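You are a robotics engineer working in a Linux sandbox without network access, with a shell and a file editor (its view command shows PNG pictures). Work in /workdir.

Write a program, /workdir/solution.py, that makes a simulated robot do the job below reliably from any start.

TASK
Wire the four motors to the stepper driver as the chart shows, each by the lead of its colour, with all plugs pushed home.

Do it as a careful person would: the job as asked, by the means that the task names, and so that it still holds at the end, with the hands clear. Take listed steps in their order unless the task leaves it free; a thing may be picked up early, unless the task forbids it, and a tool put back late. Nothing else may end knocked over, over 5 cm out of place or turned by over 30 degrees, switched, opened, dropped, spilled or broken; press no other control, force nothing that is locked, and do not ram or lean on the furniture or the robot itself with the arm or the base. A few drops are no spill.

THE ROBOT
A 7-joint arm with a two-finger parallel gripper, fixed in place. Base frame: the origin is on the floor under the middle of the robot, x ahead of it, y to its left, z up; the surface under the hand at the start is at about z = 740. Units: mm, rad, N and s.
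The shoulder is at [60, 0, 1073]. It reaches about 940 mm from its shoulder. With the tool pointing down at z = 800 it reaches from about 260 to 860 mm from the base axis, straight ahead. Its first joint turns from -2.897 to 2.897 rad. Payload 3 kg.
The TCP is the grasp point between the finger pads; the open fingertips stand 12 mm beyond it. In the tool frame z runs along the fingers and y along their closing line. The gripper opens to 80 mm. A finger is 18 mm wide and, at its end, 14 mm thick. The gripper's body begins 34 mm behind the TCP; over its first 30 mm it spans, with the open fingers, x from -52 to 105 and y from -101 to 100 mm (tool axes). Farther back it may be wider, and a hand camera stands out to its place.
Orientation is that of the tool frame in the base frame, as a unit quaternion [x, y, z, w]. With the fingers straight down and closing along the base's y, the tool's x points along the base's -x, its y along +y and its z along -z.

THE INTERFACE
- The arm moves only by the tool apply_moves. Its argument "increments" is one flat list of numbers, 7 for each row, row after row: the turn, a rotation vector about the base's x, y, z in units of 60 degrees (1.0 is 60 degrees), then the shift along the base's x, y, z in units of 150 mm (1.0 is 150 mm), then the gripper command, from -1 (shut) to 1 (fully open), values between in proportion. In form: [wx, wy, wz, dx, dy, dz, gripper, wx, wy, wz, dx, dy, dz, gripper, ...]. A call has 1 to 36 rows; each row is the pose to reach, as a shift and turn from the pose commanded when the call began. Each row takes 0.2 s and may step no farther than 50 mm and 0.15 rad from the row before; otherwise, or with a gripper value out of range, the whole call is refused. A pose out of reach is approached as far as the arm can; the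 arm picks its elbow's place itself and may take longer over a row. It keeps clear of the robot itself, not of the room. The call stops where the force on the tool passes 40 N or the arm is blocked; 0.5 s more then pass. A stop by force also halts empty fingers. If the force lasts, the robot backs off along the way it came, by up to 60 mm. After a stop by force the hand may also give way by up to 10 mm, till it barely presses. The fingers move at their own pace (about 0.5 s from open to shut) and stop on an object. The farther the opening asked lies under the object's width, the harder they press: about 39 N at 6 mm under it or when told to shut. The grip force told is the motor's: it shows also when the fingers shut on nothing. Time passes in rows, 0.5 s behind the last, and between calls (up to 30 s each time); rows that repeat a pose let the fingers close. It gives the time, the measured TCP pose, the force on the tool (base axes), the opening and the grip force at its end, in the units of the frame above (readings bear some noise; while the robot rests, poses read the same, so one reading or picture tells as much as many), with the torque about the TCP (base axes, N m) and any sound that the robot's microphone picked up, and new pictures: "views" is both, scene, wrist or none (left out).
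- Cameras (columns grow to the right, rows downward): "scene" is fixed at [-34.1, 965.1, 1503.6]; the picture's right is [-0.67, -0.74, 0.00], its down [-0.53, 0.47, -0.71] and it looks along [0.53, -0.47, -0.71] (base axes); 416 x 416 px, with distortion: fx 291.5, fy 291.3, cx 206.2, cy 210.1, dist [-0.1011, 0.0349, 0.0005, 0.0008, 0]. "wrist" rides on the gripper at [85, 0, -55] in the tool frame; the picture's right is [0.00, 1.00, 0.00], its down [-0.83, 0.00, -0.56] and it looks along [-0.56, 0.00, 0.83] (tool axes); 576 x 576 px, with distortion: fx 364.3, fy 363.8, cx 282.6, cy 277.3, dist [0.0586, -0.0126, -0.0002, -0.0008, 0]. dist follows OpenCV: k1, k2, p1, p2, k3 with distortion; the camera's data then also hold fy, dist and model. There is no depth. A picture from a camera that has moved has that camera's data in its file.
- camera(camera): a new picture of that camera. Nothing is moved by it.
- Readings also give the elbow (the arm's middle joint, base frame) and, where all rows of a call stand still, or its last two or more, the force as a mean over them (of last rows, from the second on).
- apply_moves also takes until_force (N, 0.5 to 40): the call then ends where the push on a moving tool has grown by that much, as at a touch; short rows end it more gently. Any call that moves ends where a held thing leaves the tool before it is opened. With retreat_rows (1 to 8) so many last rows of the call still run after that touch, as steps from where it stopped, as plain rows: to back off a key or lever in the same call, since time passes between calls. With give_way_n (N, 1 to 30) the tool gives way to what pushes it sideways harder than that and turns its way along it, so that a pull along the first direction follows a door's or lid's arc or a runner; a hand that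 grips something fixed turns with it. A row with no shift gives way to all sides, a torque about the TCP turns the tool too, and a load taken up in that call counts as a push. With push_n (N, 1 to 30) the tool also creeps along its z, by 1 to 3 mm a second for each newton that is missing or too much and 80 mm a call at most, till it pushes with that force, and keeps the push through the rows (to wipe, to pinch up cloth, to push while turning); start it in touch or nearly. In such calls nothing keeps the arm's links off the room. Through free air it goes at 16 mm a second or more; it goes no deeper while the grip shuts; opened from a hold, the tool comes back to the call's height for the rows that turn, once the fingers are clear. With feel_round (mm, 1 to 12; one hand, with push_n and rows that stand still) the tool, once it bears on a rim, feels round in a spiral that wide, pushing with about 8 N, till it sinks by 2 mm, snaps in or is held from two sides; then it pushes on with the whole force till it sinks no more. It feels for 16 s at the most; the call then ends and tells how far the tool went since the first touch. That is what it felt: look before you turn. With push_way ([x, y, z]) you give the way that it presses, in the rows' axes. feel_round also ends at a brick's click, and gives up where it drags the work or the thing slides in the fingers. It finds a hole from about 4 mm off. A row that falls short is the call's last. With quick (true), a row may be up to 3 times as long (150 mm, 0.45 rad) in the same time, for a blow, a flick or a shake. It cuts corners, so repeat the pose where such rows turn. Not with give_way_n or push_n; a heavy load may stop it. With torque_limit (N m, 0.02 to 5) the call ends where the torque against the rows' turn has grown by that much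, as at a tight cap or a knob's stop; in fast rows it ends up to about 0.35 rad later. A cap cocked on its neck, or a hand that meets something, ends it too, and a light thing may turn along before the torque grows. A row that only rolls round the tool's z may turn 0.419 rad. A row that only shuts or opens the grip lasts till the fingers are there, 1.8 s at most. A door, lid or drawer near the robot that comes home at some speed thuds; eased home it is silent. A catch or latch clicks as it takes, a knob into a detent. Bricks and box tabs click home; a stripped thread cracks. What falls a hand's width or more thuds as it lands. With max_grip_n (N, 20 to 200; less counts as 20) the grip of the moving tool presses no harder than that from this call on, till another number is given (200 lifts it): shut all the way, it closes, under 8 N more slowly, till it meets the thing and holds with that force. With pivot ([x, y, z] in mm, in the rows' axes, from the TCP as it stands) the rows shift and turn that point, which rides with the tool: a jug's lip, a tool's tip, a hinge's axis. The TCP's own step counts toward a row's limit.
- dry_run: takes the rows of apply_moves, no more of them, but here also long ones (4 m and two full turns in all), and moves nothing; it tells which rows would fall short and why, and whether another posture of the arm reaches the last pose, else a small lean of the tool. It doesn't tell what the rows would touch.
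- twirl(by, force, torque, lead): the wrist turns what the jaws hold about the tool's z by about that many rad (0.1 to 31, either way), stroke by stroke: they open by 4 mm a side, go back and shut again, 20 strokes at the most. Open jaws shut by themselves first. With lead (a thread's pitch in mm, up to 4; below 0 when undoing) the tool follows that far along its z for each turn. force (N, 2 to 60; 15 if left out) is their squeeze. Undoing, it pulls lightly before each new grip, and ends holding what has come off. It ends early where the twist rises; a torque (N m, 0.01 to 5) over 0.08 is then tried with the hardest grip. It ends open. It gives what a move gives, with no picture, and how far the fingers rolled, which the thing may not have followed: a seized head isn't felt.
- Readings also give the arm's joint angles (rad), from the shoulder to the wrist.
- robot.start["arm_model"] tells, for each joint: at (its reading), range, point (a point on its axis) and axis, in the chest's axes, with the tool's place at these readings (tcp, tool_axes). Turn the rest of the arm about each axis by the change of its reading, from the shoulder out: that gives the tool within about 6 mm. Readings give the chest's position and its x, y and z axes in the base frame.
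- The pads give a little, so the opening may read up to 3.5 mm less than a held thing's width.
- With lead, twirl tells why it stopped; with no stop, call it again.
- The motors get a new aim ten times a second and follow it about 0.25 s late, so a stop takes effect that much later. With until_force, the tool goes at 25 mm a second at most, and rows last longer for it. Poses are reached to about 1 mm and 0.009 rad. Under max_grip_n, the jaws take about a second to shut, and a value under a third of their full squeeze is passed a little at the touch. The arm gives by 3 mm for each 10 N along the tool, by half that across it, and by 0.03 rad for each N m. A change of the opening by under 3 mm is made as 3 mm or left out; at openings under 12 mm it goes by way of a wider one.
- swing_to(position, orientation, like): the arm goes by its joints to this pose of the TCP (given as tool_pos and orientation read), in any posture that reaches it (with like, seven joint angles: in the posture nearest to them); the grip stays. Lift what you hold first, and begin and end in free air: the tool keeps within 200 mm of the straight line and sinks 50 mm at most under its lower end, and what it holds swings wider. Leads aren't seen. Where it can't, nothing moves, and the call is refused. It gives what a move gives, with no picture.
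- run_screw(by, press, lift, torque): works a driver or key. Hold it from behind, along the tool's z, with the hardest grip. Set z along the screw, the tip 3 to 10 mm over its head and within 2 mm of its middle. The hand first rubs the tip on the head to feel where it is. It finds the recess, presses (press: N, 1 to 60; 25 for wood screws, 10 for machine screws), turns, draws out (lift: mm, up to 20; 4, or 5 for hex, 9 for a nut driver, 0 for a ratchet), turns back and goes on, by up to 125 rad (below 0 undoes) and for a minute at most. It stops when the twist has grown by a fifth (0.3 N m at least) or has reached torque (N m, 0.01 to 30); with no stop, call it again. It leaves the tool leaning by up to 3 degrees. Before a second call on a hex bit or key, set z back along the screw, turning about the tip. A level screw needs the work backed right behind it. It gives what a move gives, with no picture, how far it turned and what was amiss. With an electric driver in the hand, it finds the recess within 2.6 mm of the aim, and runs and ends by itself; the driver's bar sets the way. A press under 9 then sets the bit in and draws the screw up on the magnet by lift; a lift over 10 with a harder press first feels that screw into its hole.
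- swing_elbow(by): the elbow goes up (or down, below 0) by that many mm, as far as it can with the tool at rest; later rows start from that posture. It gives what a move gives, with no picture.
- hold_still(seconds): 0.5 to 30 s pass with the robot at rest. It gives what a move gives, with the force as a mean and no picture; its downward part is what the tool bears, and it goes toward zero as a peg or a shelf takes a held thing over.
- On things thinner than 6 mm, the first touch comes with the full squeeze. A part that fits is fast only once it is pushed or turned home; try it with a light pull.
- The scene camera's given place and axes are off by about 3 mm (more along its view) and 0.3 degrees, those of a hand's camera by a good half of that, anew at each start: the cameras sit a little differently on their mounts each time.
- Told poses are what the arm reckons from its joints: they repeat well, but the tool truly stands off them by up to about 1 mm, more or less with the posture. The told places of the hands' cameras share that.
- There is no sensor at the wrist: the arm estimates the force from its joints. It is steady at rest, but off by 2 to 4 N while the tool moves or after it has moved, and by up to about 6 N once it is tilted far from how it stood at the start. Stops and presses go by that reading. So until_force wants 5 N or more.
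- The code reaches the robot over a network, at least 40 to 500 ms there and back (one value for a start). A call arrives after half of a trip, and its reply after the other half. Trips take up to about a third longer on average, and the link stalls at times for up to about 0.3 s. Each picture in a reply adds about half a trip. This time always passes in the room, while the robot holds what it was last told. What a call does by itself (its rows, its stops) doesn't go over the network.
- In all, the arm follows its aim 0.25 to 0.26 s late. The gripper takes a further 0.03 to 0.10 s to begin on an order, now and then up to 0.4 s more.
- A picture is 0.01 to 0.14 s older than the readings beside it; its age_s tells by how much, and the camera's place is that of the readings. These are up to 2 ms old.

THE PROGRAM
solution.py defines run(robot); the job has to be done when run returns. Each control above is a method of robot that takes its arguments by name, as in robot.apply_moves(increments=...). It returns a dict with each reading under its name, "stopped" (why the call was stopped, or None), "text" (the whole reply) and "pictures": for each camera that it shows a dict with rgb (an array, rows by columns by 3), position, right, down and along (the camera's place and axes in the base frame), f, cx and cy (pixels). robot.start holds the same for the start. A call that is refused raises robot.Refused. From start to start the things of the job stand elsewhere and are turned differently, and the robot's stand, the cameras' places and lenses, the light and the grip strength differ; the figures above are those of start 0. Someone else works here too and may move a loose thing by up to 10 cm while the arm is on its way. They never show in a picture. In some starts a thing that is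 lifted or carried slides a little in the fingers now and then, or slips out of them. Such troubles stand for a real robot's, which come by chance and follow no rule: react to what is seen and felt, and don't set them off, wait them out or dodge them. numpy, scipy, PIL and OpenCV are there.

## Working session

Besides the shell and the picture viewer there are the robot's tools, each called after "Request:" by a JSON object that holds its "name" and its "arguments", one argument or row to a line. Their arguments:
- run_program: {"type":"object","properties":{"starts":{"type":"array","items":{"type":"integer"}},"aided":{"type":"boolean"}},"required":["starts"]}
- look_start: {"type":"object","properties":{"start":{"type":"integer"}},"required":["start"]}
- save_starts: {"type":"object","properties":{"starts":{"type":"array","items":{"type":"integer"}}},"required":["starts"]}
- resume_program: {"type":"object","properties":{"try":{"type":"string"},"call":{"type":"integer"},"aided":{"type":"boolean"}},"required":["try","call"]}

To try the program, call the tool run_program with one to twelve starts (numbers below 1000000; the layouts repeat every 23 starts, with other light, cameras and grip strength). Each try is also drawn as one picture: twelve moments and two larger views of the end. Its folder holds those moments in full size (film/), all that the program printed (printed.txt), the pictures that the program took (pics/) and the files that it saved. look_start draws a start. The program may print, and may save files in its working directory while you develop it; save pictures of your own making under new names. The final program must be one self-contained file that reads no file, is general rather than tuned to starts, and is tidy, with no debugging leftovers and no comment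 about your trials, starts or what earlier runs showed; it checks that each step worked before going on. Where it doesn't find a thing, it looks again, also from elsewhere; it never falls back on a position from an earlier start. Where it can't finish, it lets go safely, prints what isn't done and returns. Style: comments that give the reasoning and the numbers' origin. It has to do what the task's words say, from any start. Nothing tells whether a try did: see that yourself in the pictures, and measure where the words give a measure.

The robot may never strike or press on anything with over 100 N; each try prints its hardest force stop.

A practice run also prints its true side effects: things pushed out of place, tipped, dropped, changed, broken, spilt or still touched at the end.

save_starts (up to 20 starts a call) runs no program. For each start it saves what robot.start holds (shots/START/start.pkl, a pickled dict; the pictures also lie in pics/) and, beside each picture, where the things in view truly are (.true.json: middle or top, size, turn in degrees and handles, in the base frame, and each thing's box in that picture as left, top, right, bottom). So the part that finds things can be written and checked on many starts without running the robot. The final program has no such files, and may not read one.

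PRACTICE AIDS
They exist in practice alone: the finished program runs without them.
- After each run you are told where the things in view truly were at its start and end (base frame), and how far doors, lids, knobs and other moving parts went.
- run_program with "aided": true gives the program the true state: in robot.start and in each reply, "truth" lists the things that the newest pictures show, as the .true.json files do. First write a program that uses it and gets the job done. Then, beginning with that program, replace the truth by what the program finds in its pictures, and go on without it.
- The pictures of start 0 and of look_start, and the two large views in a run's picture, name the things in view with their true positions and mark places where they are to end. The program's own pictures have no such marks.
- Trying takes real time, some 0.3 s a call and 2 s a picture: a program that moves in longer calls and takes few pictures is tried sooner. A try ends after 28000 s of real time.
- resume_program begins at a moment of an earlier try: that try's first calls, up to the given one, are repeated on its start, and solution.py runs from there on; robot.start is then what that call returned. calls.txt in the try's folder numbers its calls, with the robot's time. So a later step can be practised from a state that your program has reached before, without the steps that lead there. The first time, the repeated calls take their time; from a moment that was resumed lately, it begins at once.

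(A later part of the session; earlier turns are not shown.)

```bash
cd /workdir && cat src/f_plug.py src/g_bench.py src/h_grasp.py
```

```text
# Each lead's colour against the wood, as a direction (degrees) in the plane of log(R/G), log(B/G), with the
# distances at which it begins to count and counts fully. Ratios to the wood cancel exposure and colour cast.
# A colour is known by its place in this list: red, green, blue, yellow.
HUES = [(2, 0.25, 0.6), (209, 0.22, 0.55), (130, 0.42, 0.75), (275, 0.32, 0.68)]


def wood_tint(view, rig):
    pixels = view.project(rig.world(grid(np.arange(-300, 300, 10), np.arange(-260, -40, 10), [0])))
    return np.median(np.log(sample(view.rgb, pixels[view.inside(pixels)]) + 8), 0)


def chroma(rgb, wood):
    log = np.log(cv2.GaussianBlur(rgb, (0, 0), 0.6) + 8) - wood
    return (log[..., 0] - log[..., 1]) + 1j * (log[..., 2] - log[..., 1])


def colour_shares(tint, gain=1.0):
    """For each pixel, how surely (0 to 1) it has each of the four colours."""
    shares = []
    for angle, low, high in HUES:
        off = np.abs(np.angle(tint * np.exp(-1j * np.radians(angle)), deg=True))
        shares.append(np.clip((gain * np.abs(tint) - low) / (high - low), 0, 1) * np.clip((40 - off) / 14, 0, 1))
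    return np.stack(shares, -1).astype(np.float32)


class HandView(View):
    """A picture of the hand camera, with the leads' colours marked and the fingers left out."""

    def __init__(self, picture, mount, wood, opening):
        super().__init__(picture, mount)
        self.shares = colour_shares(chroma(self.rgb, wood))
        self.gap = opening / 2 / 103             # the pads' ends are about 103 mm deep in the view

    def sees(self, pixels):
        slope = (pixels - self.centre) / self.focal
        return self.inside(pixels) & ((slope[..., 1] < 0.26) | (np.abs(slope[..., 0]) < self.gap - 0.015))

    def held_edge(self, colour):
        """The picture row from which on a held plug fills the gap between the pads."""
        x, y = self.centre.astype(int)
        widths = (self.shares[y - 27:y + 190, x - 45:x + 46, colour] > 0.35).sum(1)
        return np.argmax(widths >= 0.78 * np.percentile(widths, 80))


def read_chart(view, rig, wood):
    """The colour of the wire at each of the eight sockets, from left to right, or None.

    The chart draws motors and driver in their true order, with a U-shaped wire below each pair of sockets.
    So a picture row through the wires' upper ends crosses eight thin strokes, two of each colour.
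    """
    tint = chroma(view.rgb, wood)
    paper = [np.roll(tint, shift, 1) for shift in (-7, 7)]
    plain = (np.abs(paper[0] - paper[1]) < 0.2) & (np.abs(paper[0] - (-0.08 + 0.15j)) < 0.3)
    strokes = colour_shares(tint - 0.5 * (paper[0] + paper[1]) + (-0.08 + 0.15j), 1.3) * plain[..., None]
    votes = {}
    for row in range(view.size[1]):
        middle = view.on_plane([[view.centre[0], row]], rig.world([0, 200, 0]), rig.v)
        if not 80 < rig.local(middle)[0, 2] < 450:       # it stands about 200 mm behind the sockets
            continue
        found = []
        for colour in range(4):
            edges = np.flatnonzero(np.diff(np.r_[0, strokes[row, :, colour] > 0.5, 0]))
            found += [((a + b) / 2, colour) for a, b in edges.reshape(-1, 2)]
        order = tuple(colour for _, colour in sorted(found, reverse=True))    # the camera is upside down
        if sorted(order) == [0, 0, 1, 1, 2, 2, 3, 3]:
            votes[order] = votes.get(order, 0) + 1
    for order in sorted(votes, key=votes.get, reverse=True):
        pairs = [[SOCKET_NAMES[k].split()[0] for k in range(8) if order[k] == colour] for colour in range(4)]
        if votes[order] >= 4 and all(sorted(pair) == ["driver", "motor"] for pair in pairs):
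            return order
    return None


def ring(x, radius):
    angles = np.linspace(0, 2 * np.pi, 16, endpoint=False)
    return np.c_[np.full(16, x), radius * np.cos(angles), radius * np.sin(angles)]


# A plug in its own frame (x toward the nose, y across its wide side): a bevelled body of 24 x 15 x 14 mm,
# a metal nose of 13 x 12 x 8 mm before it, a cone of 10 mm behind it, and then the cable, 4.4 mm thick.
SIGNS = grid([-1, 1], [-1, 1], [-1, 1])
BODY = np.concatenate([SIGNS * ([12, 7.5, 7] - 1.4 * (1 - np.eye(3)[k])) for k in range(3)])
NOSE = SIGNS * [6.5, 6, 4] + [18.5, 0, 0]
CONE = np.concatenate([ring(-12, 5.6), ring(-22, 3.5)])
CABLE = np.concatenate([ring(-21, 3), ring(-34, 4)])
BODY_FRONT, NOSE_TIP = 12.0, 25.0


class Plug:
    """A plug's colour and pose: the middle of its body, and its axes as columns."""

    def __init__(self, colour, position, axes, score=0.0):
        self.colour, self.position, self.axes, self.score = colour, np.array(position, float), axes, score

    @property
    def yaw(self):
        return np.arctan2(self.axes[1, 0], self.axes[0, 0])

    @property
    def rise(self):
        return np.degrees(np.arcsin(self.axes[2, 0]))

    @property
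    def roll(self):
        return np.degrees(np.arctan2(self.axes[2, 1], self.axes[2, 2]))

    def world(self, points):
        return self.position + np.asarray(points, float) @ self.axes.T

    def moved(self, change):
        """Shifted and turned by six numbers in its own axes."""
        return Plug(self.colour, self.world(change[:3]), self.axes @ turn(change[3:]), self.score)


PLAN_U, PLAN_V = np.arange(-480, 640, 1.0), np.arange(-380, 50, 1.0)     # the bench before the rig, in mm cells


def plan(view, rig):
    """The colours in a picture, laid out on the bench at the height of a lying plug's middle."""
    pixels = view.project(rig.world(grid(PLAN_U, PLAN_V, [7]))).reshape(len(PLAN_U), len(PLAN_V), 2)
    return sample(view.shares, pixels) * view.sees(pixels)[..., None]


def spot_plugs(shares, rig, colour):
    """Rough poses of all that looks like a plug of this colour in a plan, best first.

    A plug is a blob much wider than a cable, with the cone at one end and nothing coloured beside it.
    """
    own = shares[..., colour].copy()
    covered = np.maximum(own, 0.6 * shares.max(-1))          # another lead may lie across it
    blob = cv2.blur(covered, (11, 11)) * (cv2.blur(own, (15, 15)) > 0.4)
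    blob[:, PLAN_V > 25] = 0
    body = grid(np.arange(-10, 11, 2.5), np.arange(-6, 7, 2))
    tail = np.concatenate([grid(np.arange(-20, -13, 2), [-2, 0, 2]), grid(np.arange(-32, -22, 2), [0])])
    flanks = np.concatenate([grid(np.arange(-10, 11, 4), [-13, 13]), grid(np.arange(-32, -21, 3), [-8, 8])])
    nose = grid([17, 20, 23], [-4, -2, 0, 2, 4])
    yaws = np.radians(np.arange(0, 360, 6))
    spins = np.stack([np.c_[np.cos(yaws), np.sin(yaws)], np.c_[-np.sin(yaws), np.cos(yaws)]], 1)
    found = []
    for _ in range(10):
        cell = np.array(np.unravel_index(np.argmax(blob), blob.shape))
        if blob[tuple(cell)] < 0.72:
            break
        cells = cell + grid(np.arange(-10, 11, 2), np.arange(-10, 11, 2))

        def mean(layer, points):
            return sample(layer, (cells[:, None, None] + points @ spins)[..., ::-1]).mean(-1)

        score = 0.6 * mean(covered, body) + 0.4 * mean(covered, tail) - 0.5 * mean(own, flanks) - 0.4 * mean(own, nose)
        k, j = np.unravel_index(np.argmax(score), score.shape)
        for centre in (cell, cells[k]):
            cv2.circle(blob, (int(centre[1]), int(centre[0])), 11, 0, -1)
        position = rig.world([PLAN_U[0] + cells[k, 0], PLAN_V[0] + cells[k, 1], 7])
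        found.append(Plug(colour, position, turn(UP * (rig.yaw - np.pi / 2 + yaws[j])), score[k, j]))
    return distinct([plug for plug in found if plug.score > 0.55], 15)


def distinct(plugs, apart):
    """The best plugs, without the doubles that lie nearer than apart."""
    kept = []
    for plug in sorted(plugs, key=lambda plug: -plug.score):
        if all(np.linalg.norm(plug.position - other.position) > apart for other in kept):
            kept.append(plug)
    return kept


def outline(view, plug):
    """Points (in the plug's frame) on the outline of its coloured parts, with their outward picture normals."""
    parts = [BODY, CONE, CABLE]
    if (view.position - plug.position) @ plug.axes[:, 0] > BODY_FRONT:
        parts.append(NOSE)                                   # seen from the front, it hides some of the body
    flat = [view.project(plug.world(part)).astype(np.float32) for part in parts]
    hulls = [cv2.convexHull(pixels, returnPoints=False).ravel() for pixels in flat]
    points, normals = [], []
    for k in (0, 1):
        for a, b in zip(hulls[k], np.roll(hulls[k], -1)):
            edge = flat[k][b] - flat[k][a]
            length = np.linalg.norm(edge)
            count = int(min(length / 2.5 + 0.5, 40))
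            for share in (np.arange(count) + 0.5) / max(count, 1):
                pixel = tuple(map(float, flat[k][a] + share * edge))
                if all(cv2.pointPolygonTest(flat[j][hulls[j]], pixel, True) < -1.5
                       for j in range(len(parts)) if j != k):
                    points.append(parts[k][a] + share * (parts[k][b] - parts[k][a]))
                    normals.append([edge[1] / length, -edge[0] / length])
    return np.reshape(points, (-1, 3)), np.reshape(normals, (-1, 2))


def find_edges(view, colour, pixels, normals, reach):
    """How far out along each normal the colour ends (px; nan where it doesn't within reach)."""
    steps = np.arange(-reach - 3, reach + 3.1, 0.5)
    line = pixels[:, None] + steps[:, None] * normals[:, None]
    share, rgb = sample(view.shares, line)[..., colour], sample(view.rgb, line)
    drop = sum(np.roll(share, k, 1) - np.roll(share, -k, 1) for k in (2, 3, 4, 5)) / 4
    k = 6 + np.argmax((drop * (1 - 0.35 * np.abs(steps) / reach))[:, 6:-6], 1)
    rows = np.arange(len(pixels))
    # The colour share is not linear in the blur, so the exact place is taken halfway in the plain values.
    window = rgb[rows[:, None], k[:, None] + np.arange(-5, 6)]
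    contrast = window[:, 0] - window[:, -1]
    inner = np.einsum("ijk,ik->ij", window - window[:, -1:], contrast) / ((contrast ** 2).sum(1)[:, None] + 1)
    place = steps[k] + 0.5 * (np.clip(inner, 0, 1).sum(1) - 5.5)
    return np.where((drop[rows, k] > 0.35) & view.inside(line[rows, k]), place, np.nan)


def fit_plug(views, guess, spreads, reaches=(12, 8, 5, 3, 2)):
    """Fit a plug's outline to the pictures. spreads (3 mm, 3 degrees) tell how far it may be off the guess.

    The result's score is the share of the outline that lies on an edge, in the worst of the views.
    """
    spreads = np.r_[spreads[:3], np.radians(spreads[3:])]
    change = np.zeros(6)
    for reach in reaches:
        plug, edges = guess.moved(change), []
        for view in views:
            points, normals = outline(view, plug)
            if len(points) < 10:
                return Plug(guess.colour, guess.position, guess.axes)
            pixels = view.project(plug.world(points))
            out = find_edges(view, plug.colour, pixels, normals, reach)
            edges.append((view, points, normals, pixels + out[:, None] * normals))

        def misses(x):
            trial = guess.moved(x)
            return [((view.project(trial.world(points)) - target) * normals).sum(1)
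                    for view, points, normals, target in edges]

        scale = max(0.5, reach / 5)
        for _ in range(3):                                   # Gauss-Newton steps that discount stray edges
            miss = np.concatenate(misses(change))
            known = np.isfinite(miss)
            slope = np.stack([np.concatenate(misses(change + 1e-3 * spreads * row)) - miss for row in np.eye(6)], 1)
            slope, miss = slope[known] / 1e-3, miss[known]
            weight = 1 / (1 + (miss / scale) ** 2) / (2 * scale) ** 2
            change -= spreads * np.linalg.solve(slope.T * weight @ slope + np.eye(6),
                                                slope.T * weight @ miss + change / spreads)
    plug = guess.moved(change)
    plug.score = min(np.mean(np.abs(miss) < 1.2) for miss in misses(change))
    return plug


def measure_plug(views, rough, rig):
    """A loose plug's pose from two close pictures, or None if they don't show it near the rough pose."""
    spreads = [8, 8, 6, 12, 10, 15]
    fits = [fit_plug(views, rough, spreads)]
    if fits[0].score < 0.7:
        # It may lean on another lead or hang in the air: start again from where the two sight lines meet.
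        guesses = [rough]
        seen = [[plug for plug in spot_plugs(plan(view, rig), rig, rough.colour)
                 if np.linalg.norm(plug.position - rough.position) < 45] for view in views]
        if all(seen):
            rays = [unit(plugs[0].position - view.position) for plugs, view in zip(seen, views)]
            across = [np.eye(3) - np.outer(ray, ray) for ray in rays]
            point = np.linalg.solve(sum(across), sum(matrix @ view.position for matrix, view in zip(across, views)))
            guesses += [Plug(rough.colour, point, plugs[0].axes) for plugs in seen]
        fits += [fit_plug(views, guess.moved([0, 0, 2, roll, tilt, 0]), spreads) for guess in guesses
                 for roll, tilt in ((0, 0), (0.5, 0), (-0.5, 0), (0, 0.4), (0, -0.4))]
    best = max(fits, key=lambda fit: fit.score)
    LOG("  measured", rig.local(best.position), np.degrees(wrap(best.yaw - rig.yaw)), "rise", best.rise, "roll", best.roll, "score", best.score, len(fits))  #D
    SHOW("inspect", views, best)  #D
    return best if best.score > 0.45 else None


def under_loop(sockets, places, margin):
    """Whether places (u, v) lie in, or within a margin of, the loop that a wired lead will form."""
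    left, right = SOCKET_U[sockets]
    half = (right - left) / 2
    depth = 22 + np.sqrt(max((CABLE_LENGTH / 2) ** 2 - half ** 2, 0))
    return (np.abs((places - [left + half, 0]) / [half + margin, depth + margin]) ** 2.5).sum(-1) < 1


def widen(mask, radius):
    return cv2.distanceTransform((~mask).astype(np.uint8), cv2.DIST_L2, 3) <= radius


def pieces(mask):
    """The connected parts of a mask as numbers from 1 on, without specks of under 40 square mm."""
    _, labels, stats, _ = cv2.connectedComponentsWithStats(mask.astype(np.uint8))
    return np.where(stats[labels, cv2.CC_STAT_AREA] >= 40, labels, 0)


class Bench:
    """Where the leads lie, from pictures taken from above."""

    def __init__(self, views, plans, rig):
        self.views = views
        self.plugs = [distinct([plug for shares in plans for plug in spot_plugs(shares, rig, colour)], 18)
                      for colour in range(4)]
        self.crossings = set()               # (upper, lower) colours
        masks = np.zeros((4, len(PLAN_U), len(PLAN_V)), bool)
        for shares in plans:
            parts = [pieces((shares[..., colour] > 0.35) & (PLAN_V < 0)) for colour in range(4)]
            masks |= np.array(parts) > 0
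            self.crossings |= self.find_crossings(parts)
        self.distances = [cv2.distanceTransform((~mask).astype(np.uint8), cv2.DIST_L2, 3) for mask in masks]

    @staticmethod
    def find_crossings(parts):
        """A lead lies on another where it fills a break in it. At a flat angle the break is up to 50 mm long."""
        found = set()
        for lower, labels in enumerate(parts):
            own = labels > 0
            count, near = len(np.unique(labels[own])), widen(own, 25)
            for upper in range(4):
                if upper != lower and count > 1:
                    joined = pieces(own | widen(parts[upper] > 0, 3) & near)
                    if len(np.unique(joined[own])) < count:
                        found.add((upper, lower))
        return found

    def covered(self, colour):
        return any(lower == colour for _, lower in self.crossings)

    def distance(self, colour, places):
        """From places (u, v) to the nearest part of a lead."""
        return sample(self.distances[colour], (places - [PLAN_U[0], PLAN_V[0]])[..., ::-1])

    def crowding(self, colour, places):
        """By how many mm other leads reach into the room that the fingers need round a plug at these places."""
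        return sum(np.maximum(38 - self.distance(other, places), 0) for other in range(4) if other != colour)


def shown_at(views, points):
    """For each point and colour: whether all pictures that see the point show it there, and whether any does."""
    least, most = np.ones(points.shape[:-1] + (4,)), np.zeros(points.shape[:-1] + (4,))
    for view in views:
        pixels = view.project(points)
        shares, visible = sample(view.shares, pixels), view.sees(pixels)[..., None]
        least, most = np.where(visible, np.minimum(least, shares), least), np.maximum(most, shares * visible)
    return np.minimum(least, most) > 0.4, most > 0.4


def trace_cable(views, plug, length):
    """Follow the cable from the plug's cone in steps of 5 mm: (point, heading toward the plug) for each."""
    point, yaw, trail = plug.world([-22, 0, 0]), plug.yaw, []
    bends = np.radians(np.arange(-24, 25, 3))
    for _ in range(int(length / 5)):
        height = point[2] - BENCH_Z
        point = point - UP * min(max(0.6, 0.12 * height), height - 2.2)      # it sinks to the bench
        ways = np.array([-heading(yaw + bend) for bend in bends])
        probes = point + ways[:, None] * np.array([4, 7, 10, 13, 16])[:, None]
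        support, seen = np.zeros(len(bends)), 0
        for view in views:
            pixels = view.project(probes)
            if view.sees(pixels).all():
                shares = sample(view.shares, pixels)
                support += np.maximum(shares[..., plug.colour], 0.4 * shares.max(-1)).mean(1)
                seen += 1
        if not seen or support.max() < 0.3 * seen:
            break
        yaw += np.average(bends, weights=np.maximum(support - 0.8 * support.max(), 0))
        point = point - 5 * heading(yaw)
        trail.append((point, yaw))
    return trail


# The rig as boxes (middle u, half width, front v, top h): driver, its fins, and each motor's socket block,
# body and shaft. All reach back to v = 70.
RIG_BOXES = np.array([(0, 110, 0, 62), (0, 110, 13, 70)]
                     + [(u,) + box for u in MOTOR_U for box in ((22, 0, 46), (24, 22, 67), (10, 35, 86))])


def hits_rig(rig, position, axes, opening):
    """Whether the hand comes within 2.5 mm of the rig: fingers, their slanting links and the palm."""
    half = opening / 2
    side = np.concatenate([grid([-9, 9], [half, half + 7, half + 14], [12, 0, -10]),
                           grid([-11, 11], [half + 14, half + 28], [-22]),
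                           grid([-18, 18], np.arange(0, 101, 10), [-36]), grid([-36], [0, 20, 40], [-44])])
    u, v, h = rig.local(position + np.concatenate([side, side * [1, -1, 1]]) @ axes.T).T[..., None]
    middle, width, front, top = RIG_BOXES.T
    return np.any((np.abs(u - middle) < width + 2.5) & (v > front - 2.5) & (v < 72) & (h < top + 2.5))


def wrist_turn(position, yaw):
    """The hand's heading from the arm's plane, in degrees; the last joint allows -115 to 210."""
    return np.degrees(wrap(yaw - np.arctan2(position[1], position[0]) - 0.83) + 0.83)


def wrist_limited(position, yaw, low=-105, high=195):
    """The heading nearest to yaw that keeps the last joint off its stops."""
    now = wrist_turn(position, yaw)
    return yaw + np.radians(np.clip(now, low, high) - now)


def tip_depth(pitch):
    """How far below the TCP the fingertips' lowest edge stands (12 mm long, 18 mm wide)."""
    return 12 * np.cos(np.radians(pitch)) + 9 * abs(np.sin(np.radians(pitch)))


class Grasp:
    """A way to take a lead at a point, back mm behind its plug's middle, where it runs along yaw.

    The hand may be twisted off that line (the jaws then square the plug) or rolled, to keep the palm off
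    the rig. Only a nearly straight grasp of the body is true enough to be carried on into a socket.
    """

    def __init__(self, point, back, yaw, twist, pitch, roll, tip_h, opening, cost):
        self.back, self.pitch, self.opening, self.tip_h, self.cost = back, pitch, opening, tip_h, cost
        self.yaw, self.reversed, self.on_cable = yaw + twist, abs(twist) > 2, back > 22
        self.away = -heading(yaw)            # along the cable, away from the plug
        self.true = abs(twist) < 0.25 and not roll and 0 < back < 10
        self.axes = tool_axes(self.yaw, pitch, roll)
        lean = np.sin(np.radians(roll))
        self.position = (np.r_[point[:2], BENCH_Z + tip_h + tip_depth(pitch) + (opening / 2 + 14) * abs(lean)]
                         - 10 * lean * heading(self.yaw + np.pi / 2))

    def resembles(self, other):
        return np.linalg.norm(self.position - other.position) < 11 and abs(wrap(self.yaw - other.yaw)) < 0.15

    def hindrance(self, views, plug, others):
        """What other leads, and the lead's own other leg, add to the cost.

        A cable that is shut in with the plug would be carried off and torn from its socket. Under a finger it
        only gives way, and fingertips that stay 6 mm over the bench pass over it. Another plug stops the finger.
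        """
        reach = self.opening / 2 + 15
        cells = grid(np.arange(-10, 11, 2.5), np.linspace(-reach, reach, 25), [2.5, 9, 15, 21, 28, 36])
        points = np.r_[self.position[:2], BENCH_Z] + cells @ [heading(self.yaw), heading(self.yaw + np.pi / 2), UP]
        between, lying, met = np.abs(cells[:, 1]) < self.opening / 2, cells[:, 2] < 5, cells[:, 2] > self.tip_h - 2
        in_all, in_any = shown_at(views, points)
        surely, maybe = (np.delete(shown, plug.colour, -1).any(-1) for shown in (in_all, in_any))
        twin = in_all[:, plug.colour] & ~between & met & (cells[:, 2] < 12)
        cost = (surely * met * np.where(between, 0.5, np.where(lying, 0.3, 0.04))).sum() + 0.3 * twin.sum()
        if self.on_cable:                    # the tips must reach the bench, and the jaws can't feel a second cable
            cost += 3 * (maybe & (cells[:, 2] < 16) | twin).sum()
        for other in others:
            along, across, _ = ((points[lying & ~between] - other.position) @ other.axes).T
            if other.position[2] + 7 > BENCH_Z + self.tip_h:         # its cone holds the cable up for 10 mm more
                on_plug = (-32 < along) & (along < 24) & (np.abs(across) < np.where(along > -18, 7, 4))
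                cost += min(1.5 * on_plug.sum(), 20)
        return cost


def list_grasps(views, plug, others, rig):
    """All grasps of a plug that the wrist allows and that keep clear of the rig, cheapest first."""
    grasps = []
    under = max(rig.local(plug.position)[2] - 7, 0)
    pitch = np.clip(GRIP_PITCH + plug.rise, 0, 28) if abs(plug.rise) > 5 else GRIP_PITCH
    for tip_h, depth_cost in ((under + 2, 0), (max(under + 2, 6), 1)):
        for twist, opening, twist_cost in [(0, 30, 0), (0, 22, 0.5)] + [
                (sense * twist, opening, cost) for sense in (-1, 1) for twist, opening, cost in
                ((0.2, 26, 2), (0.4, 30, 5), (0.6, 33, 7))]:
            for back, back_cost in ((GRIP_BACK - 7 * abs(twist), 0), (GRIP_BACK + 3.5, 1.5)):
                for roll in (0, -12, 12) if not depth_cost else (0,):
                    # Rolled jaws shut higher up on the plug, the more so the wider they were.
                    cost = depth_cost + twist_cost + back_cost + abs(roll) * opening / 45
                    grasps.append(Grasp(plug.world([-back, 0, 0]), back, plug.yaw, twist, pitch, roll,
                                        tip_h - abs(roll) / 10, opening, cost))
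        grasps.append(Grasp(plug.world([3, 0, 0]), -3, plug.yaw, 0, 0, 0, tip_h, 22, 6 + depth_cost))
        grasps.append(Grasp(plug.position, 0, plug.yaw, np.pi, 0, 0, tip_h, 26, 7 + depth_cost))
    # The last 110 mm of the cable are left out: behind a plug in its socket they are in the air.
    for k, (point, yaw) in enumerate(trace_cable(views, plug, CABLE_LENGTH - 110)):
        for twist, opening, cost in ((0, 22, 12), (0, 15, 13), (0.4, 26, 13), (-0.4, 26, 13), (0.8, 31, 14),
                                     (-0.8, 31, 14), (np.pi, 22, 15)):
            grasps.append(Grasp(point, 27 + 5 * k, yaw, twist, 0, 0, 0.8, opening, cost + 0.2 * k))
    grasps = [grasp for grasp in grasps if -105 < wrist_turn(grasp.position, grasp.yaw) < 195
              and not hits_rig(rig, grasp.position, grasp.axes, grasp.opening)]
    for grasp in grasps:
        grasp.cost += grasp.hindrance(views, plug, others)
    return sorted(grasps, key=lambda grasp: grasp.cost)
```

```bash
cd /workdir && cat src/i_hand.py
```

```text
class Hold:
    """A plug in the fingers: its pose in the tool frame, and where its edge shows in the hand camera."""

    def __init__(self, plug, arm, edge=0):
        self.colour, self.score, self.edge = plug.colour, plug.score, edge
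        self.offset, self.axes = (plug.position - arm.position) @ arm.axes, arm.axes.T @ plug.axes

    def plug(self, arm):
        return Plug(self.colour, arm.position + arm.axes @ self.offset, arm.axes @ self.axes)

    def slid_since(self, earlier):
        """The limits are what a socket's mouth forgives. 5 px of the edge are about 1.5 mm; a brighter
        background alone moves it to later rows, so more is allowed that way."""
        along, _, up = (self.offset - earlier.offset) @ earlier.axes
        return (abs(along) > 2.5 or abs(up) > 1.5 or self.score < earlier.score - 0.18
                or not -5 < self.edge - earlier.edge < 10)

    def tool_for(self, plug):
        """The tool pose that brings the held plug to this pose."""
        axes = plug.axes @ self.axes.T
        return plug.position - axes @ self.offset, axes


class Hand:
    """What the hand can do at the rig: look, take a lead, carry it, lay it down and plug it in."""

    def __init__(self, robot):
        self.robot, self.arm = robot, Arm(robot)
        self.camera = (robot.start["pictures"]["wrist"]["position"] - self.arm.position) @ self.arm.axes
        self.rig = self.mount = self.wood = self.chart = None

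    # Moving and looking

    def rise(self):
        lack = BENCH_Z + TRAVEL_H - self.arm.position[2]
        if lack > 6:
            self.arm.move(self.arm.position + lack * UP, rest=0)

    def travel(self, position, axes, step=40.0, ease=False, **options):
        """A straight move, but a large turn of the hand goes the way that the last joint allows."""
        arm = self.arm
        turns = [wrist_turn(p, np.arctan2(-a[0, 1], a[1, 1])) for p, a in ((arm.aim, arm.aim_axes), (position, axes))]
        if abs(turns[1] - turns[0]) > 130:
            middle = (arm.aim + position) / 2
            halfway = tool_axes(np.arctan2(middle[1], middle[0]) + np.radians(np.mean(turns)), GRIP_PITCH)
            if not arm.move(middle, halfway, step=step, ease=ease, rest=0):
                return False
        return arm.move(position, axes, step=step, ease=ease, **options)

    def unwind(self, rig):
        """High moves can flip the shoulder against its stop, and the rig's left end is then out of reach."""
        first, _, third = self.arm.reply["joint angles"][:3]
        LOG("  joints", self.arm.reply["joint angles"])  #D
        if abs(first) > 2.4 or abs(third) > 0.9:
            position, axes = rig.world([0, -130, 260]), tool_axes(rig.yaw, -22)
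            bearing = np.arctan2(position[1], position[0])
            self.arm.move(np.r_[self.arm.position[:2], position[2]], rest=0)
            self.travel(position, axes, opening=80)
            self.arm.swing(position, axes, [bearing, 0.3, 0, 1.8, 0, 0.7, bearing - rig.yaw])     # elbow up, in line
            LOG("  UNWOUND", self.arm.reply["joint angles"])  #D

    def picture(self):
        if "wrist" not in self.arm.reply.get("pictures", {}):
            self.arm.move(views="wrist")
        return self.arm.reply["pictures"]["wrist"]

    def view(self):
        return HandView(self.picture(), self.mount, self.wood, self.arm.width)

    def aim_camera(self, place, yaw, pitch):
        """Take a picture with the hand camera at this place. Wide open, the fingers hide least."""
        axes = tool_axes(yaw, pitch)
        self.rise()
        self.travel(place - axes @ self.camera, axes, opening=80, rest=2, views="wrist")
        return self.picture()

    def look(self, place, yaw, pitch):
        self.aim_camera(place, yaw, pitch)
        return self.view()

    def look_around(self, plug):
        """Two close pictures of a plug, from behind it and 90 mm apart."""
        yaw = wrist_limited(plug.position, plug.yaw, -95, 95)
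        middle = np.r_[plug.position[:2], BENCH_Z + 180] - 65 * heading(yaw)
        return [self.look(middle + side * heading(yaw + np.pi / 2), yaw, -8) for side in (-45, 45)]

    # Getting to know the rig

    def measure_rig(self, rig):
        """From a rough pose of the rig: read the chart, then measure the sockets. False if they aren't there."""
        over = View(self.aim_camera(rig.world([0, -190, 450]), rig.yaw, -20))
        rig = find_rig([over], rig)
        if rig is None:
            return False
        self.wood = wood_tint(over, rig)
        for place, pitch in (([0, -150, 380], 25), ([0, -110, 300], 40), ([40, -220, 330], 35)):
            self.chart = read_chart(View(self.aim_camera(rig.world(place), rig.yaw, pitch)), rig, self.wood)
            LOG("chart", self.chart)  #D
            if self.chart is not None:
                break
        else:
            return False                     # without the chart behind it, this isn't the rig: stay high
        self.unwind(rig)
        # Seen from the side as well as from the front, a socket's distance is as certain as its place in the row.
        stations = [(280, -150, 0.6, 14), (150, -190, 0, 20), (0, -200, 0, 24), (-150, -190, 0, 20),
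                    (-280, -150, -0.6, 14)]
        views = [View(self.aim_camera(rig.world([u, v, 140]), rig.yaw + yaw, pitch)) for u, v, yaw, pitch in stations]
        self.rig, self.mount = calibrate(views, rig) or (None, None)
        return self.rig is not None

    def locate_rig(self):
        """Find the rig in the scene camera or, failing that, from high up on both sides of the start."""
        start = self.arm.position
        views = [View(self.robot.start["pictures"]["scene"])]
        for swings in ((), (0, -0.5, 0.5), (0.25, -0.25, -0.9)):
            if swings:
                bearings = np.arctan2(start[1], start[0]) + np.array(swings)
                views = [View(self.aim_camera(420 * heading(yaw) + (BENCH_Z + 520) * UP, yaw, -10)) for yaw in bearings]
                views.append(View(self.robot.camera(camera="scene")["pictures"]["scene"]))
            rig = find_rig(views)
            if rig is not None and self.measure_rig(rig):
                return True
        return False

    def seat(self, index, gap=0.0, mouth=None):
        """The pose of a plug that lacks gap mm from being home in this socket."""
        mouth = self.rig.mouth(index) if mouth is None else mouth
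        return Plug(self.chart[index], mouth - self.rig.v * (BODY_FRONT + gap), turn(UP * self.rig.yaw))

    def gap_at(self, index, view):
        """How far the plug in this socket stands out from home (mm); infinite if none is seen there."""
        fits = [fit_plug([view], self.seat(index, gap), [4, 1, 0.5, 1, 1.5, 1.5], (8, 5, 3, 2)) for gap in (0, 7)]
        best = max(fits, key=lambda fit: fit.score)
        gap = -self.rig.local(best.world([BODY_FRONT, 0, 0]))[1]
        self.score = best.score  #D
        return gap if best.score > 0.5 and gap < NOSE_TIP - BODY_FRONT else np.inf

    # Taking, carrying and putting down

    def close_on(self, grasp, plug):
        """Go down to a grasp and shut the fingers. False, with the fingers open, if it came out wrong."""
        arm = self.arm
        above = np.r_[grasp.position[:2], max(BENCH_Z + 62, grasp.position[2] + 30)]
        self.travel(np.r_[above[:2], BENCH_Z + TRAVEL_H - 10], grasp.axes, opening=grasp.opening, rest=0)
        if not arm.move(above, grasp.axes, rest=2, views="wrist") or np.linalg.norm(arm.position - above) > 3:
            return False
        check = fit_plug([self.view()], plug, [3, 3, 0.3, 1, 1, 3], (8, 5, 3, 2))
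        LOG("  hover", (check.position - plug.position) @ plug.axes, check.score)  #D
        moved = check.score < 0.4 * plug.score or np.linalg.norm(check.position - plug.position) > 4
        if moved and not grasp.on_cable:
            return False
        arm.move(grasp.position, step=10, until_force=9)
        if arm.position[2] > grasp.position[2] + 3:
            LOG("  DESCENT stopped", arm.position - grasp.position, arm.stopped)  #D
            return False
        arm.move(opening=0, rest=3, views="wrist")
        LOG("  shut", arm.width, arm.reply["grip_force"], arm.position - grasp.position)  #D
        # The pads give, so the 15 mm body and the 4.4 mm cable read a little less.
        if (1 < arm.width < 5 if grasp.on_cable else 10.5 < arm.width < 16):
            return True
        arm.move(opening=grasp.opening, rest=2)
        return False

    def measure_hold(self, hold):
        """Measure the held plug in the newest picture. The jaws fix its sides, but it may slide and tip."""
        view, guess = self.view(), hold.plug(self.arm)
        fit = fit_plug([view], guess, [3, 1.5, 1.2, 0.7, 2.5, 0.7], (10, 6, 4, 3, 2))
        LOG("  hold", (fit.position - guess.position) @ guess.axes, fit.rise - guess.rise, fit.score, view.held_edge(hold.colour))  #D
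        SHOW("hold", [view], fit)  #D
        return Hold(fit, self.arm, view.held_edge(hold.colour))

    def first_hold(self, plug):
        """The jaws have centred and squared the plug; along and up it is where it lay."""
        arm = self.arm
        left = arm.axes[:, 1]
        ahead = unit(plug.axes[:, 0] - left * (plug.axes[:, 0] @ left) if abs(plug.rise) > 5 else np.cross(left, UP))
        position = plug.position - left * ((plug.position - arm.position) @ left)
        axes = np.stack([ahead, left, np.cross(ahead, left)], 1)
        return self.measure_hold(Hold(Plug(plug.colour, position, axes), arm))

    def still_holding(self):
        if self.arm.stopped or self.arm.width <= 1: LOG("  LOST", self.arm.width, self.arm.stopped)  #D
        return not self.arm.stopped and self.arm.width > 1

    def lift_off(self):
        """Back away from the rig's front and up to the carrying height."""
        u, v, h = self.rig.local(self.arm.position)
        if v > -65 and not self.arm.move(self.rig.world([u, v - 5, max(h, 22)]), step=20, rest=0):
            return False
        self.arm.move(self.rig.world([u, min(v, -70), CARRY_H]), step=20, rest=0)
        return self.still_holding()

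    def carry(self, position, axes):
        """Carry a plug just over the other leads, and stop above a place. False if it was lost or snagged."""
        if self.lift_off():
            self.travel(np.r_[position[:2], BENCH_Z + CARRY_H], axes, step=25, rest=0)
        return self.still_holding()

    def hoist(self, far, near):
        """Lift a lead by its left plug till it hangs free, and lay it out as a U from the place far to near.

        The hanging plug comes to lie pointing against the hand's way, so the hand first moves away from the
        rig and then turns round. It sinks as fast as it moves on, so the cable neither piles up nor drags.
        A lead that falls springs back into a U 200 mm long, so the way keeps well inside the bench's edges.
        """
        rig = self.rig
        if not self.lift_off():
            return False
        top = rig.world([np.clip(rig.local(self.arm.position)[0], -200, 200), -115, 0])
        away = np.radians(np.interp(far[0] - near[0], [70, 230], [170, 125]))       # a wide U has slanting legs
        yaw = wrist_limited(rig.world([*far, 0]), rig.yaw + away, high=190)
        landing = rig.world([*far, 0]) + 40 * heading(yaw)
        drawn = landing + 120 * heading(yaw)
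        bend = rig.world([near[0] + 15, rig.local(drawn)[1] - 15, 0])
        # Facing the robot, the hand leans the other way: that brings the wrist nearer and within reach.
        route = [(top, HANG_H + 60, rig.yaw, GRIP_PITCH), (landing, HANG_H + 60, yaw, -8), (landing, HANG_H, yaw, -8),
                 (drawn, HANG_H - 105, yaw, 0), (bend, 180, (rig.yaw + yaw) / 2, GRIP_PITCH),
                 (rig.world([*near, 0]), CARRY_H, rig.yaw, GRIP_PITCH)]
        for leg, (point, height, facing, pitch) in enumerate(route):
            self.travel(np.r_[point[:2], BENCH_Z + height], tool_axes(facing, pitch),
                        step=38 if leg < 2 else 25, ease=leg < 2, rest=3 if leg == 1 else 0)
            if not self.still_holding():
                return False
        return True

    def let_go(self, opening=26):
        self.arm.move(opening=opening, rest=3)
        self.rise()

    def put_down(self, grasp, place, roll=0):
        """Lay the held plug at a place (u, v), pointing at the rig. With roll it is tipped over as it is let go."""
        arm = self.arm
        position = self.rig.world([place[0], place[1] - min(grasp.back, 60), 1.5 + tip_depth(grasp.pitch)])
        yaw = wrist_limited(position, self.rig.yaw + np.pi * grasp.reversed)
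        if self.carry(position, tool_axes(yaw, grasp.pitch)):
            if roll:                         # the rolled palm needs the height
                arm.move(arm.position + 3 * UP, tool_axes(yaw, GRIP_PITCH, roll))
            elif arm.move(position + 20 * UP, step=20, rest=0):
                arm.move(position, step=10, until_force=7)
        self.let_go(40 if roll else min(grasp.opening, 26))

    def draw_out(self, grasp):
        """A plug that could only be reached by its cable is hemmed in: draw it back along the bench first."""
        self.arm.move(self.arm.position + 5 * UP, rest=0)
        u, v, h = self.rig.local(self.arm.position + 45 * grasp.away)
        self.arm.move(self.rig.world([u, np.clip(v, -260, -70), h]), step=12, rest=0)

    def pull_through(self, place):
        """Pull the held cable to a place (u, v) and let it go. It stops early where the plug catches on something."""
        arm = self.arm
        if self.lift_off():
            arm.move(self.rig.world([*place, CARRY_H]), step=10, until_force=10)
            LOG("  PULLED", self.rig.local(arm.position), place, arm.stopped, arm.width)  #D
            low = np.r_[arm.position[:2], BENCH_Z + 24]
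            if not hits_rig(self.rig, low, arm.axes, 26):
                arm.move(low, step=10, until_force=7)
        self.let_go()

    # Plugging

    def line_up(self, hold, index, wary):
        """Bring the held plug before a socket and measure both in one picture: (hold, mouth), or None.

        If wary, a plug that has slid in the fingers isn't tried: it is better laid down and taken anew.
        """
        position, axes = hold.tool_for(self.seat(index, 56))
        if not self.carry(position, axes):
            return None
        arrived = self.arm.move(*hold.tool_for(self.seat(index, 48)), step=15, rest=2, views="wrist")
        self.still_holding()  #D
        if not arrived or self.arm.width < 10:
            return None
        now = self.measure_hold(hold)
        if wary and now.slid_since(hold):
            LOG("  SLID")  #D
            return None
        mouth = sight_socket(self.view(), self.rig, index, 4, SOCKET_NAMES[index].startswith("driver"))
        LOG("  mouth", None if mouth is None else self.rig.local(mouth) - [SOCKET_U[index], 0, SOCKET_H])  #D
        mouth = self.rig.mouth(index) if mouth is None else mouth
        return (now, mouth) if self.arm.move(*now.tool_for(self.seat(index, 17, mouth)), step=12) else None

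    def press(self, index, hold, mouth):
        """Push the held plug straight in: how many mm it lacks by the hand's place, and whether it snapped."""
        arm, snapped = self.arm, False

        def advance(depth, **options):
            arm.move(*hold.tool_for(self.seat(index, depth, mouth + self.rig.axes @ offset)), pressing=True, **options)
            LOG("  advance", depth, -self.rig.local(hold.plug(arm).world([BODY_FRONT, 0, 0]))[1], arm.force @ self.rig.axes, arm.heard, arm.stopped)  #D
            return -self.rig.local(hold.plug(arm).world([BODY_FRONT, 0, 0]))[1]

        # The mouth's chamfer forgives about 1 mm, so a nose that meets the rim is tried that much to each side.
        for offset in ([0, 0, 0], [0, 0, 1], [0, 0, -1], [1, 0, 0], [-1, 0, 0]):
            if any(offset):
                advance(17, step=12)
            gap = advance(7.5, step=2.5, until_force=12)
            if arm.width < 10:
                return np.inf, False
            if gap < RIM_GAP or not arm.stopped:
                for depth in (-5, -9):       # the arm and the pads give under the push, so it aims beyond the seat
                    gap, snapped = advance(depth, step=2, rest=2, until_force=30), "snap" in arm.heard
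                    if snapped or arm.stopped:
                        break
                break
        arm.move(arm.position, arm.axes)     # take the push off
        return gap, snapped
```

```bash
cd /workdir && cat src/j_job.py
```

```text
class Job(Hand):
    """The order of the work. Each step begins with a fresh look at the bench, so that a plug that has
    slipped, been moved or come out again is simply dealt with where it now is."""

    def __init__(self, robot):
        super().__init__(robot)
        self.bench, self.order = None, []
        self.gaps = np.full(8, np.inf)       # how far each socket's plug lacks from home
        self.steps, self.shifts, self.lifts, self.misses = np.zeros((4, 4), int)     # counts for each colour
        self.jams = np.zeros(8, int)         # for each socket: how often a nose didn't enter
        self.silent = np.zeros(8, int)       # and how often its plug went in without a snap
        self.failed = []                     # grasps that came out wrong

    # What is where

    def sockets(self, colour):
        return [k for k in range(8) if self.chart[k] == colour]

    def empty_sockets(self, colour):
        return [k for k in self.sockets(colour) if np.isinf(self.gaps[k])]

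    def home(self, index):
        """The catch takes in the last 2 mm, so a plug that hasn't snapped is pushed twice more to be sure."""
        return self.gaps[index] <= HOME_GAP and self.silent[index] not in (1, 2)

    def unfinished(self):
        """The colours that still need work and have tries left, in the order of the work."""
        return [colour for colour in self.order
                if self.steps[colour] < 14 and not all(self.home(k) for k in self.sockets(colour))]

    def check_sockets(self, indices):
        """Measure neighbouring plugs from close by. One that seems not to be home gets a second look."""
        view = self.look(self.rig.world([SOCKET_U[indices].mean(), -115, 165]), self.rig.yaw, 0)
        for index in indices:
            self.gaps[index] = self.gap_at(index, view)
            LOG("  close look", index, self.gaps[index], self.score)  #D
            if self.gaps[index] > HOME_GAP:
                above = self.look(self.rig.world([SOCKET_U[index], -80, 190]), self.rig.yaw, -8)
                self.gaps[index] = min(self.gaps[index], self.gap_at(index, above))
                LOG("  close again", index, self.gaps[index], self.score)  #D

    def loose(self, colour):
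        """The loose plugs of a colour, from left to right as seen along the way that they point."""
        # A plug in a socket is seen too, at the place where its sight line meets the bench.
        ghosts = [view.on_plane(view.project(self.seat(k, self.gaps[k]).position), self.rig.world([0, 0, 7]), UP)[0]
                  for k in self.sockets(colour) if np.isfinite(self.gaps[k]) for view in self.bench.views]
        plugs = [plug for plug in self.bench.plugs[colour]
                 if all(np.linalg.norm(plug.position - ghost) > 14 for ghost in ghosts)]
        plugs = plugs[:len(self.empty_sockets(colour))]
        right = np.cross(sum((plug.axes[:, 0] for plug in plugs), self.rig.v), UP)
        return sorted(plugs, key=lambda plug: plug.position @ right)

    def places(self, plugs):
        return np.array([self.rig.local(plug.position)[:2] for plug in plugs]).reshape(-1, 2)

    def scan(self):
        """Look over the bench from above, and farther out too while a plug is missing."""
        rig, views, plans = self.rig, [], []
        self.unwind(self.rig)
        side = 1 if rig.local(self.arm.position)[0] > 0 else -1
        rounds = [[(230 * side, -170), (0, -170), (-230 * side, -170)],
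                  [(-330 * side, -240), (0, -260), (330 * side, -240)]]
        for stations in rounds:
            for u, v in stations:
                views.append(self.look(rig.world([u, v, 330]), rig.yaw, -22))
                plans.append(plan(views[-1], rig))
            self.bench = Bench(views, plans, rig)
            if stations is rounds[0]:
                far = []  #D
                for index, u in enumerate(SOCKET_U):
                    gap = self.gap_at(index, min(views, key=lambda view: abs(rig.local(view.position)[0] - u)))
                    far.append(gap)  #D
                    if min(gap, self.gaps[index]) < np.inf and max(gap, self.gaps[index]) > HOME_GAP:
                        self.check_sockets([index])          # not as it was left
            if all(len(self.loose(colour)) == len(self.empty_sockets(colour)) for colour in self.unfinished()[:1]):
                break
        LOG("scan", len(views), far, ["rgby"[a] + ">" + "rgby"[b] for a, b in self.bench.crossings], [("rgby"[c], *np.round(self.places([p])[0]).astype(int), int(np.degrees(wrap(p.yaw - rig.yaw)))) for c in range(4) for p in self.loose(c)])  #D
        MAP(self)  #D

    # Where a plug may be laid

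    def place_cost(self, colour, places, reach=CABLE_LENGTH - 50):
        """How badly places (u, v) suit a plug, as mm of detour. reach is how far it may go from a plugged end."""
        cost = 4 * self.bench.crowding(colour, places)
        for other in self.order[:self.order.index(colour)]:
            if self.empty_sockets(other):
                cost += 1000 * under_loop(self.sockets(other), places, 42)
                if (colour, other) in self.bench.crossings:
                    cost += 4 * np.maximum(80 - self.bench.distance(other, places), 0)
        for index in set(self.sockets(colour)) - set(self.empty_sockets(colour)):
            cost += 1000 * (np.linalg.norm(places - [SOCKET_U[index], -34], axis=-1) > reach)     # from the cone's end
            for point, _ in trace_cable(self.bench.views, self.seat(index), 200)[::8]:   # its own leg that stays put
                cost += 2 * np.maximum(45 - np.linalg.norm(places - self.rig.local(point)[:2], axis=-1), 0)
        return cost

    def free_place(self, colour, near, avoid=(), **limits):
        places = grid(*LAYING_AREA)
        cost = np.linalg.norm(places - near, axis=1) + self.place_cost(colour, places, **limits)
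        for place in avoid:
            cost += 1000 * (np.linalg.norm(places - place, axis=1) < 70)       # as far as a lead's plugs lie at rest
        return places[np.argmin(cost)]

    def free_pair(self, colour, now, lower=None):
        """Two places side by side near the places now. For a whole lead that is lifted off a lower one, the
        cable's U behind them counts too, and only the row nearest to the rig leaves it room on the bench."""
        whole = lower is not None
        middles = grid(LAYING_AREA[0], LAYING_AREA[1][-1:], [0]) if whole else grid(*LAYING_AREA, [-25, 0, 25])
        sides = np.array([-1, 1])
        pairs = np.stack([middles[:, :1] + (36 if whole else 31) * sides, middles[:, 1:2] - middles[:, 2:] * sides], -1)
        outside = [(pairs[..., k] < line[0] - 5) | (pairs[..., k] > line[-1] + 5) for k, line in enumerate(LAYING_AREA)]
        cost = np.linalg.norm(pairs - now, axis=-1) * (0.3 if whole else 1) + self.place_cost(colour, pairs)
        cost += 2000 * np.any(outside, 0)
        if whole:
            cable = pairs[:, :, None] - grid([0], np.arange(0, 181, 20))
            cost += 0.3 * self.bench.crowding(colour, cable).sum(-1)
            cost += 1000 * (self.bench.distance(lower, cable).min(-1) < 25)
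        return pairs[np.argmin(cost.sum(1))]

    # Single steps

    def best_grasp(self, views, plug):
        others = [other for colour in range(4) for other in self.loose(colour)
                  if np.linalg.norm(other.position - plug.position) > 14]
        grasps = list_grasps(views + self.bench.views, plug, others, self.rig)
        for grasp in grasps:
            grasp.cost += 8 * sum(grasp.resembles(old) for old in self.failed)
        return min(grasps, key=lambda grasp: grasp.cost, default=None)

    def take(self, rough):
        """Measure a plug and take it by the best grasp: (grasp, plug), or (None, None)."""
        colour, views = rough.colour, self.look_around(rough)
        self.misses[colour] += 1
        plug = measure_plug(views, rough, self.rig)
        grasp = plug and self.best_grasp(views, plug)
        LOG("  grasp", grasp and (grasp.cost, "back", grasp.back, "tip", grasp.tip_h, "open", grasp.opening, "twist", np.degrees(wrap(grasp.yaw - plug.yaw)), grasp.true))  #D
        if grasp is None or grasp.cost > 14 + 6 * self.misses[colour]:       # a risky grasp waits for the other plug
            return None, None
        if not self.close_on(grasp, plug):
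            self.failed.append(grasp)
            return None, None
        self.misses[colour] = 0
        if grasp.back > 100:
            # So far from its plug the cable can't place it. Pulled on by as much, it brings the plug out to here.
            end = self.rig.local(grasp.position + grasp.back * grasp.away)[:2]
            self.pull_through(self.free_place(colour, end, reach=CABLE_LENGTH - 50 - grasp.back))
            return None, None
        if grasp.on_cable:
            self.draw_out(grasp)
        return grasp, plug

    def lay_aside(self, grasp, rough, roll=0):
        """Lay the held plug at the nearest place where it can be taken well."""
        mates = self.places([plug for plug in self.loose(rough.colour) if plug is not rough])
        place = self.free_place(rough.colour, [self.rig.local(self.arm.position)[0], -135], mates)
        LOG("  ASIDE", place, roll)  #D
        self.put_down(grasp, place, roll)

    def park(self, colour, in_the_way):
        """Move one of a lead's plugs to where the leads before it won't touch it. False if no place is better."""
        plugs = self.loose(colour)
        now = self.places(plugs)
        targets = self.free_pair(colour, now) if len(plugs) == 2 else self.free_place(colour, now[0])[None]
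        ways = targets - now
        turns = range(len(plugs))[::1 if ways[:, 0].sum() < 0 else -1]       # the leading plug first
        turns = [k for k in turns if in_the_way[k] and np.linalg.norm(ways[k]) > 8 or abs(ways[k, 0]) > 35]
        if not turns:
            return False
        k = turns[self.misses[colour] % len(turns)]
        LOG("PARK", COLOURS[colour], k, targets)  #D
        grasp, _ = self.take(plugs[k])
        if grasp is not None:
            self.put_down(grasp, targets[k])
        return True

    def lift_aside(self, colour, lower):
        """Lift a whole lead off the one below it."""
        self.lifts[colour] += 1
        plugs = self.loose(colour)
        near, far = self.free_pair(colour, self.places(plugs), lower)
        LOG("LIFT", COLOURS[colour], near, far)  #D
        rough = plugs[self.misses[colour] % 2]
        grasp, _ = self.take(rough)
        if grasp is None:
            return
        if grasp.on_cable or grasp.reversed:
            self.lay_aside(grasp, rough)
        elif self.hoist(far, near):
            self.put_down(grasp, near)
        else:
            self.let_go()

    def pins(self, upper, lower):
        """Whether a lead lies on another one close to its plug, and is free to be lifted off."""
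        return ((upper, lower) in self.bench.crossings and not self.bench.covered(upper) and self.lifts[upper] < 3
                and len(self.loose(upper)) == 2 and len(self.loose(lower)) > 0
                and self.bench.distance(upper, self.places(self.loose(lower))).min() < 50)

    def hooked(self, colour, other):
        """Whether a loose lead passes both over and under another one. Drawn sideways, each would drag the other
        along; hanging straight down, it slips out."""
        return ({(colour, other), (other, colour)} <= self.bench.crossings and len(self.loose(other)) == 2
                and self.lifts[other] < 3)

    def make_room(self, colour, other):
        """Take one step to clear the way for a lead; False if the other lead isn't in its way.

        A plug that ends under a wired loop would have to be dug out, and one that lies on the cable would be
        carried off with it.
        """
        places = self.places(self.loose(other))
        if not len(places) or self.shifts[other] >= 8:
            return False
        buried = under_loop(self.sockets(colour), places, 30)         # what a finger needs
        riding = (self.bench.distance(colour, places) < 55) & ((other, colour) in self.bench.crossings)
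        if self.hooked(colour, other):
            self.lift_aside(other, colour)
        elif buried.any() and self.pins(colour, other):
            self.lift_aside(colour, other)
        elif not buried.any() and self.pins(other, colour):
            self.lift_aside(other, colour)
        elif not (buried | riding).any() or not self.park(other, buried | riding):
            return False
        self.shifts[other] += 1
        return True

    def finish_plug(self, index, grasp, rough, aim):
        """Push a lined-up plug home and let go, or draw it back and lay it down for a new grasp."""
        arm, rig = self.arm, self.rig
        gap, snapped = (np.inf, False) if aim is None else self.press(index, *aim)
        if snapped or gap < 1:
            self.silent[index] = 0 if snapped else self.silent[index] + 1
            arm.move(opening=28, rest=3)
            arm.move(arm.position + 40 * UP - 15 * rig.v, step=20, rest=2, views="wrist")
            self.gaps[index] = self.gap_at(index, self.view())
            LOG("  seated", index, self.gaps[index], self.score)  #D
        elif arm.width > 1:
            u, v, h = rig.local(arm.position)
            arm.move(rig.world([u, min(v, -65), h]), step=15)
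            self.gaps[index] = np.inf
            # A nose that fails to enter twice may be on its narrow side: rolled past its edge, it falls flat.
            jammed = RIM_GAP < gap < np.inf
            self.jams[index] += jammed
            roll = 55 * (-1) ** self.jams[index] if jammed and self.jams[index] > 1 else 0
            self.lay_aside(grasp, rough, roll)
        else:
            self.let_go()

    def reseat(self, index):
        """Push home a plug that sticks in its socket only part of the way."""
        LOG("RESEAT", index)  #D
        rough = self.seat(index, self.gaps[index])
        grasp, plug = self.take(rough)
        if grasp is not None:
            aim = (self.first_hold(plug), self.rig.mouth(index)) if grasp.true else None
            self.finish_plug(index, grasp, rough, aim)

    def connect(self, colour):
        """Plug one end of a lead."""
        plugs, sockets = self.loose(colour), self.empty_sockets(colour)
        if not plugs:
            return
        places, mouths = self.places(plugs), np.c_[SOCKET_U[sockets], np.zeros(len(sockets))]
        # The plug that leads on the way to the sockets goes first, so that the lead keeps its U.
        leading = -1 if places[:, 0].mean() < mouths[:, 0].mean() else 0
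        trailing = places[-1 - leading]
        if trailing[1] > max(places[leading, 1] + 45, -125) and np.linalg.norm(trailing - mouths[leading]) < 250:
            leading = -1 - leading           # it lies sideways, and its spring would swing this plug against the rig
        k = (leading + self.misses[colour]) % len(plugs)
        index = sockets[k]
        # Where that would drag the other plug far, across the wired leads, the whole lead is lifted over them.
        # So is a lead whose other plug isn't to be seen, as when it hangs over the bench's edge.
        far_off = len(sockets) == 2 and (len(plugs) == 1
                                         or np.linalg.norm(places[leading + 1] - mouths[leading]) > CABLE_LENGTH + 70)
        hoisting = far_off and not self.bench.covered(colour)
        if hoisting:
            k, index = self.misses[colour] % len(plugs), sockets[0]
        elif far_off:
            index = sockets[leading + 1]
        LOG("CONNECT", COLOURS[colour], k, index, "hoist" if hoisting else "")  #D
        grasp, plug = self.take(plugs[k])
        if grasp is None:
            return
        if not grasp.true:
            self.lay_aside(grasp, plugs[k])
            return
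        hold = self.first_hold(plug)
        if hoisting and not self.hoist(self.free_place(colour, mouths[0] + [225, -100]), mouths[0] + [0, -70]):
            self.let_go()
            return
        self.finish_plug(index, grasp, plugs[k], self.line_up(hold, index, wary=self.steps[colour] < 8))

    def work(self):
        """Wire the motors from left to right, till a close look finds all plugs home or the tries are spent."""
        self.order = [self.chart[k] for k in range(8) if SOCKET_NAMES[k].startswith("motor")]
        for _ in range(45):                  # about four times what the job takes without trouble
            if not self.unfinished():
                self.unwind(self.rig)
                for first in range(0, 8, 2):
                    self.check_sockets([7 - first, 6 - first])
                if not self.unfinished():
                    return
            self.scan()
            todo = self.unfinished()
            if not todo or any(self.make_room(todo[0], other) for other in todo[1:]):
                continue
            self.steps[todo[0]] += 1
            partly = [k for k in self.sockets(todo[0]) if np.isfinite(self.gaps[k]) and not self.home(k)]
            if partly:
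                self.reseat(partly[0])
            else:
                self.connect(todo[0])

    def withdraw(self):
        """Leave the hand open and well clear of the leads."""
        if self.arm.opening < 20:
            self.let_go()
        self.arm.move(np.r_[self.arm.position[:2], max(self.arm.position[2], BENCH_Z + 220)])


def run(robot):
    job = Job(robot)
    _JOB[0] = job  #D
    try:
        if job.locate_rig():
            KEEP("cal", (job.rig.origin, job.rig.yaw, job.mount, job.wood))  #D
            job.work()
        else:
            print("Not done: the motors, the driver and their chart weren't found.")
    except robot.Refused as refusal:
        print("Stopped, as a move was refused:", refusal)
    job.withdraw()
    if job.rig is not None: TOP(job, "end")  #D
    missing = [SOCKET_NAMES[k] for k in range(8) if job.gaps[k] > HOME_GAP]
    print("Not done: no plug is home in " + ", ".join(missing) + "." if missing else "All eight plugs are home.")
```

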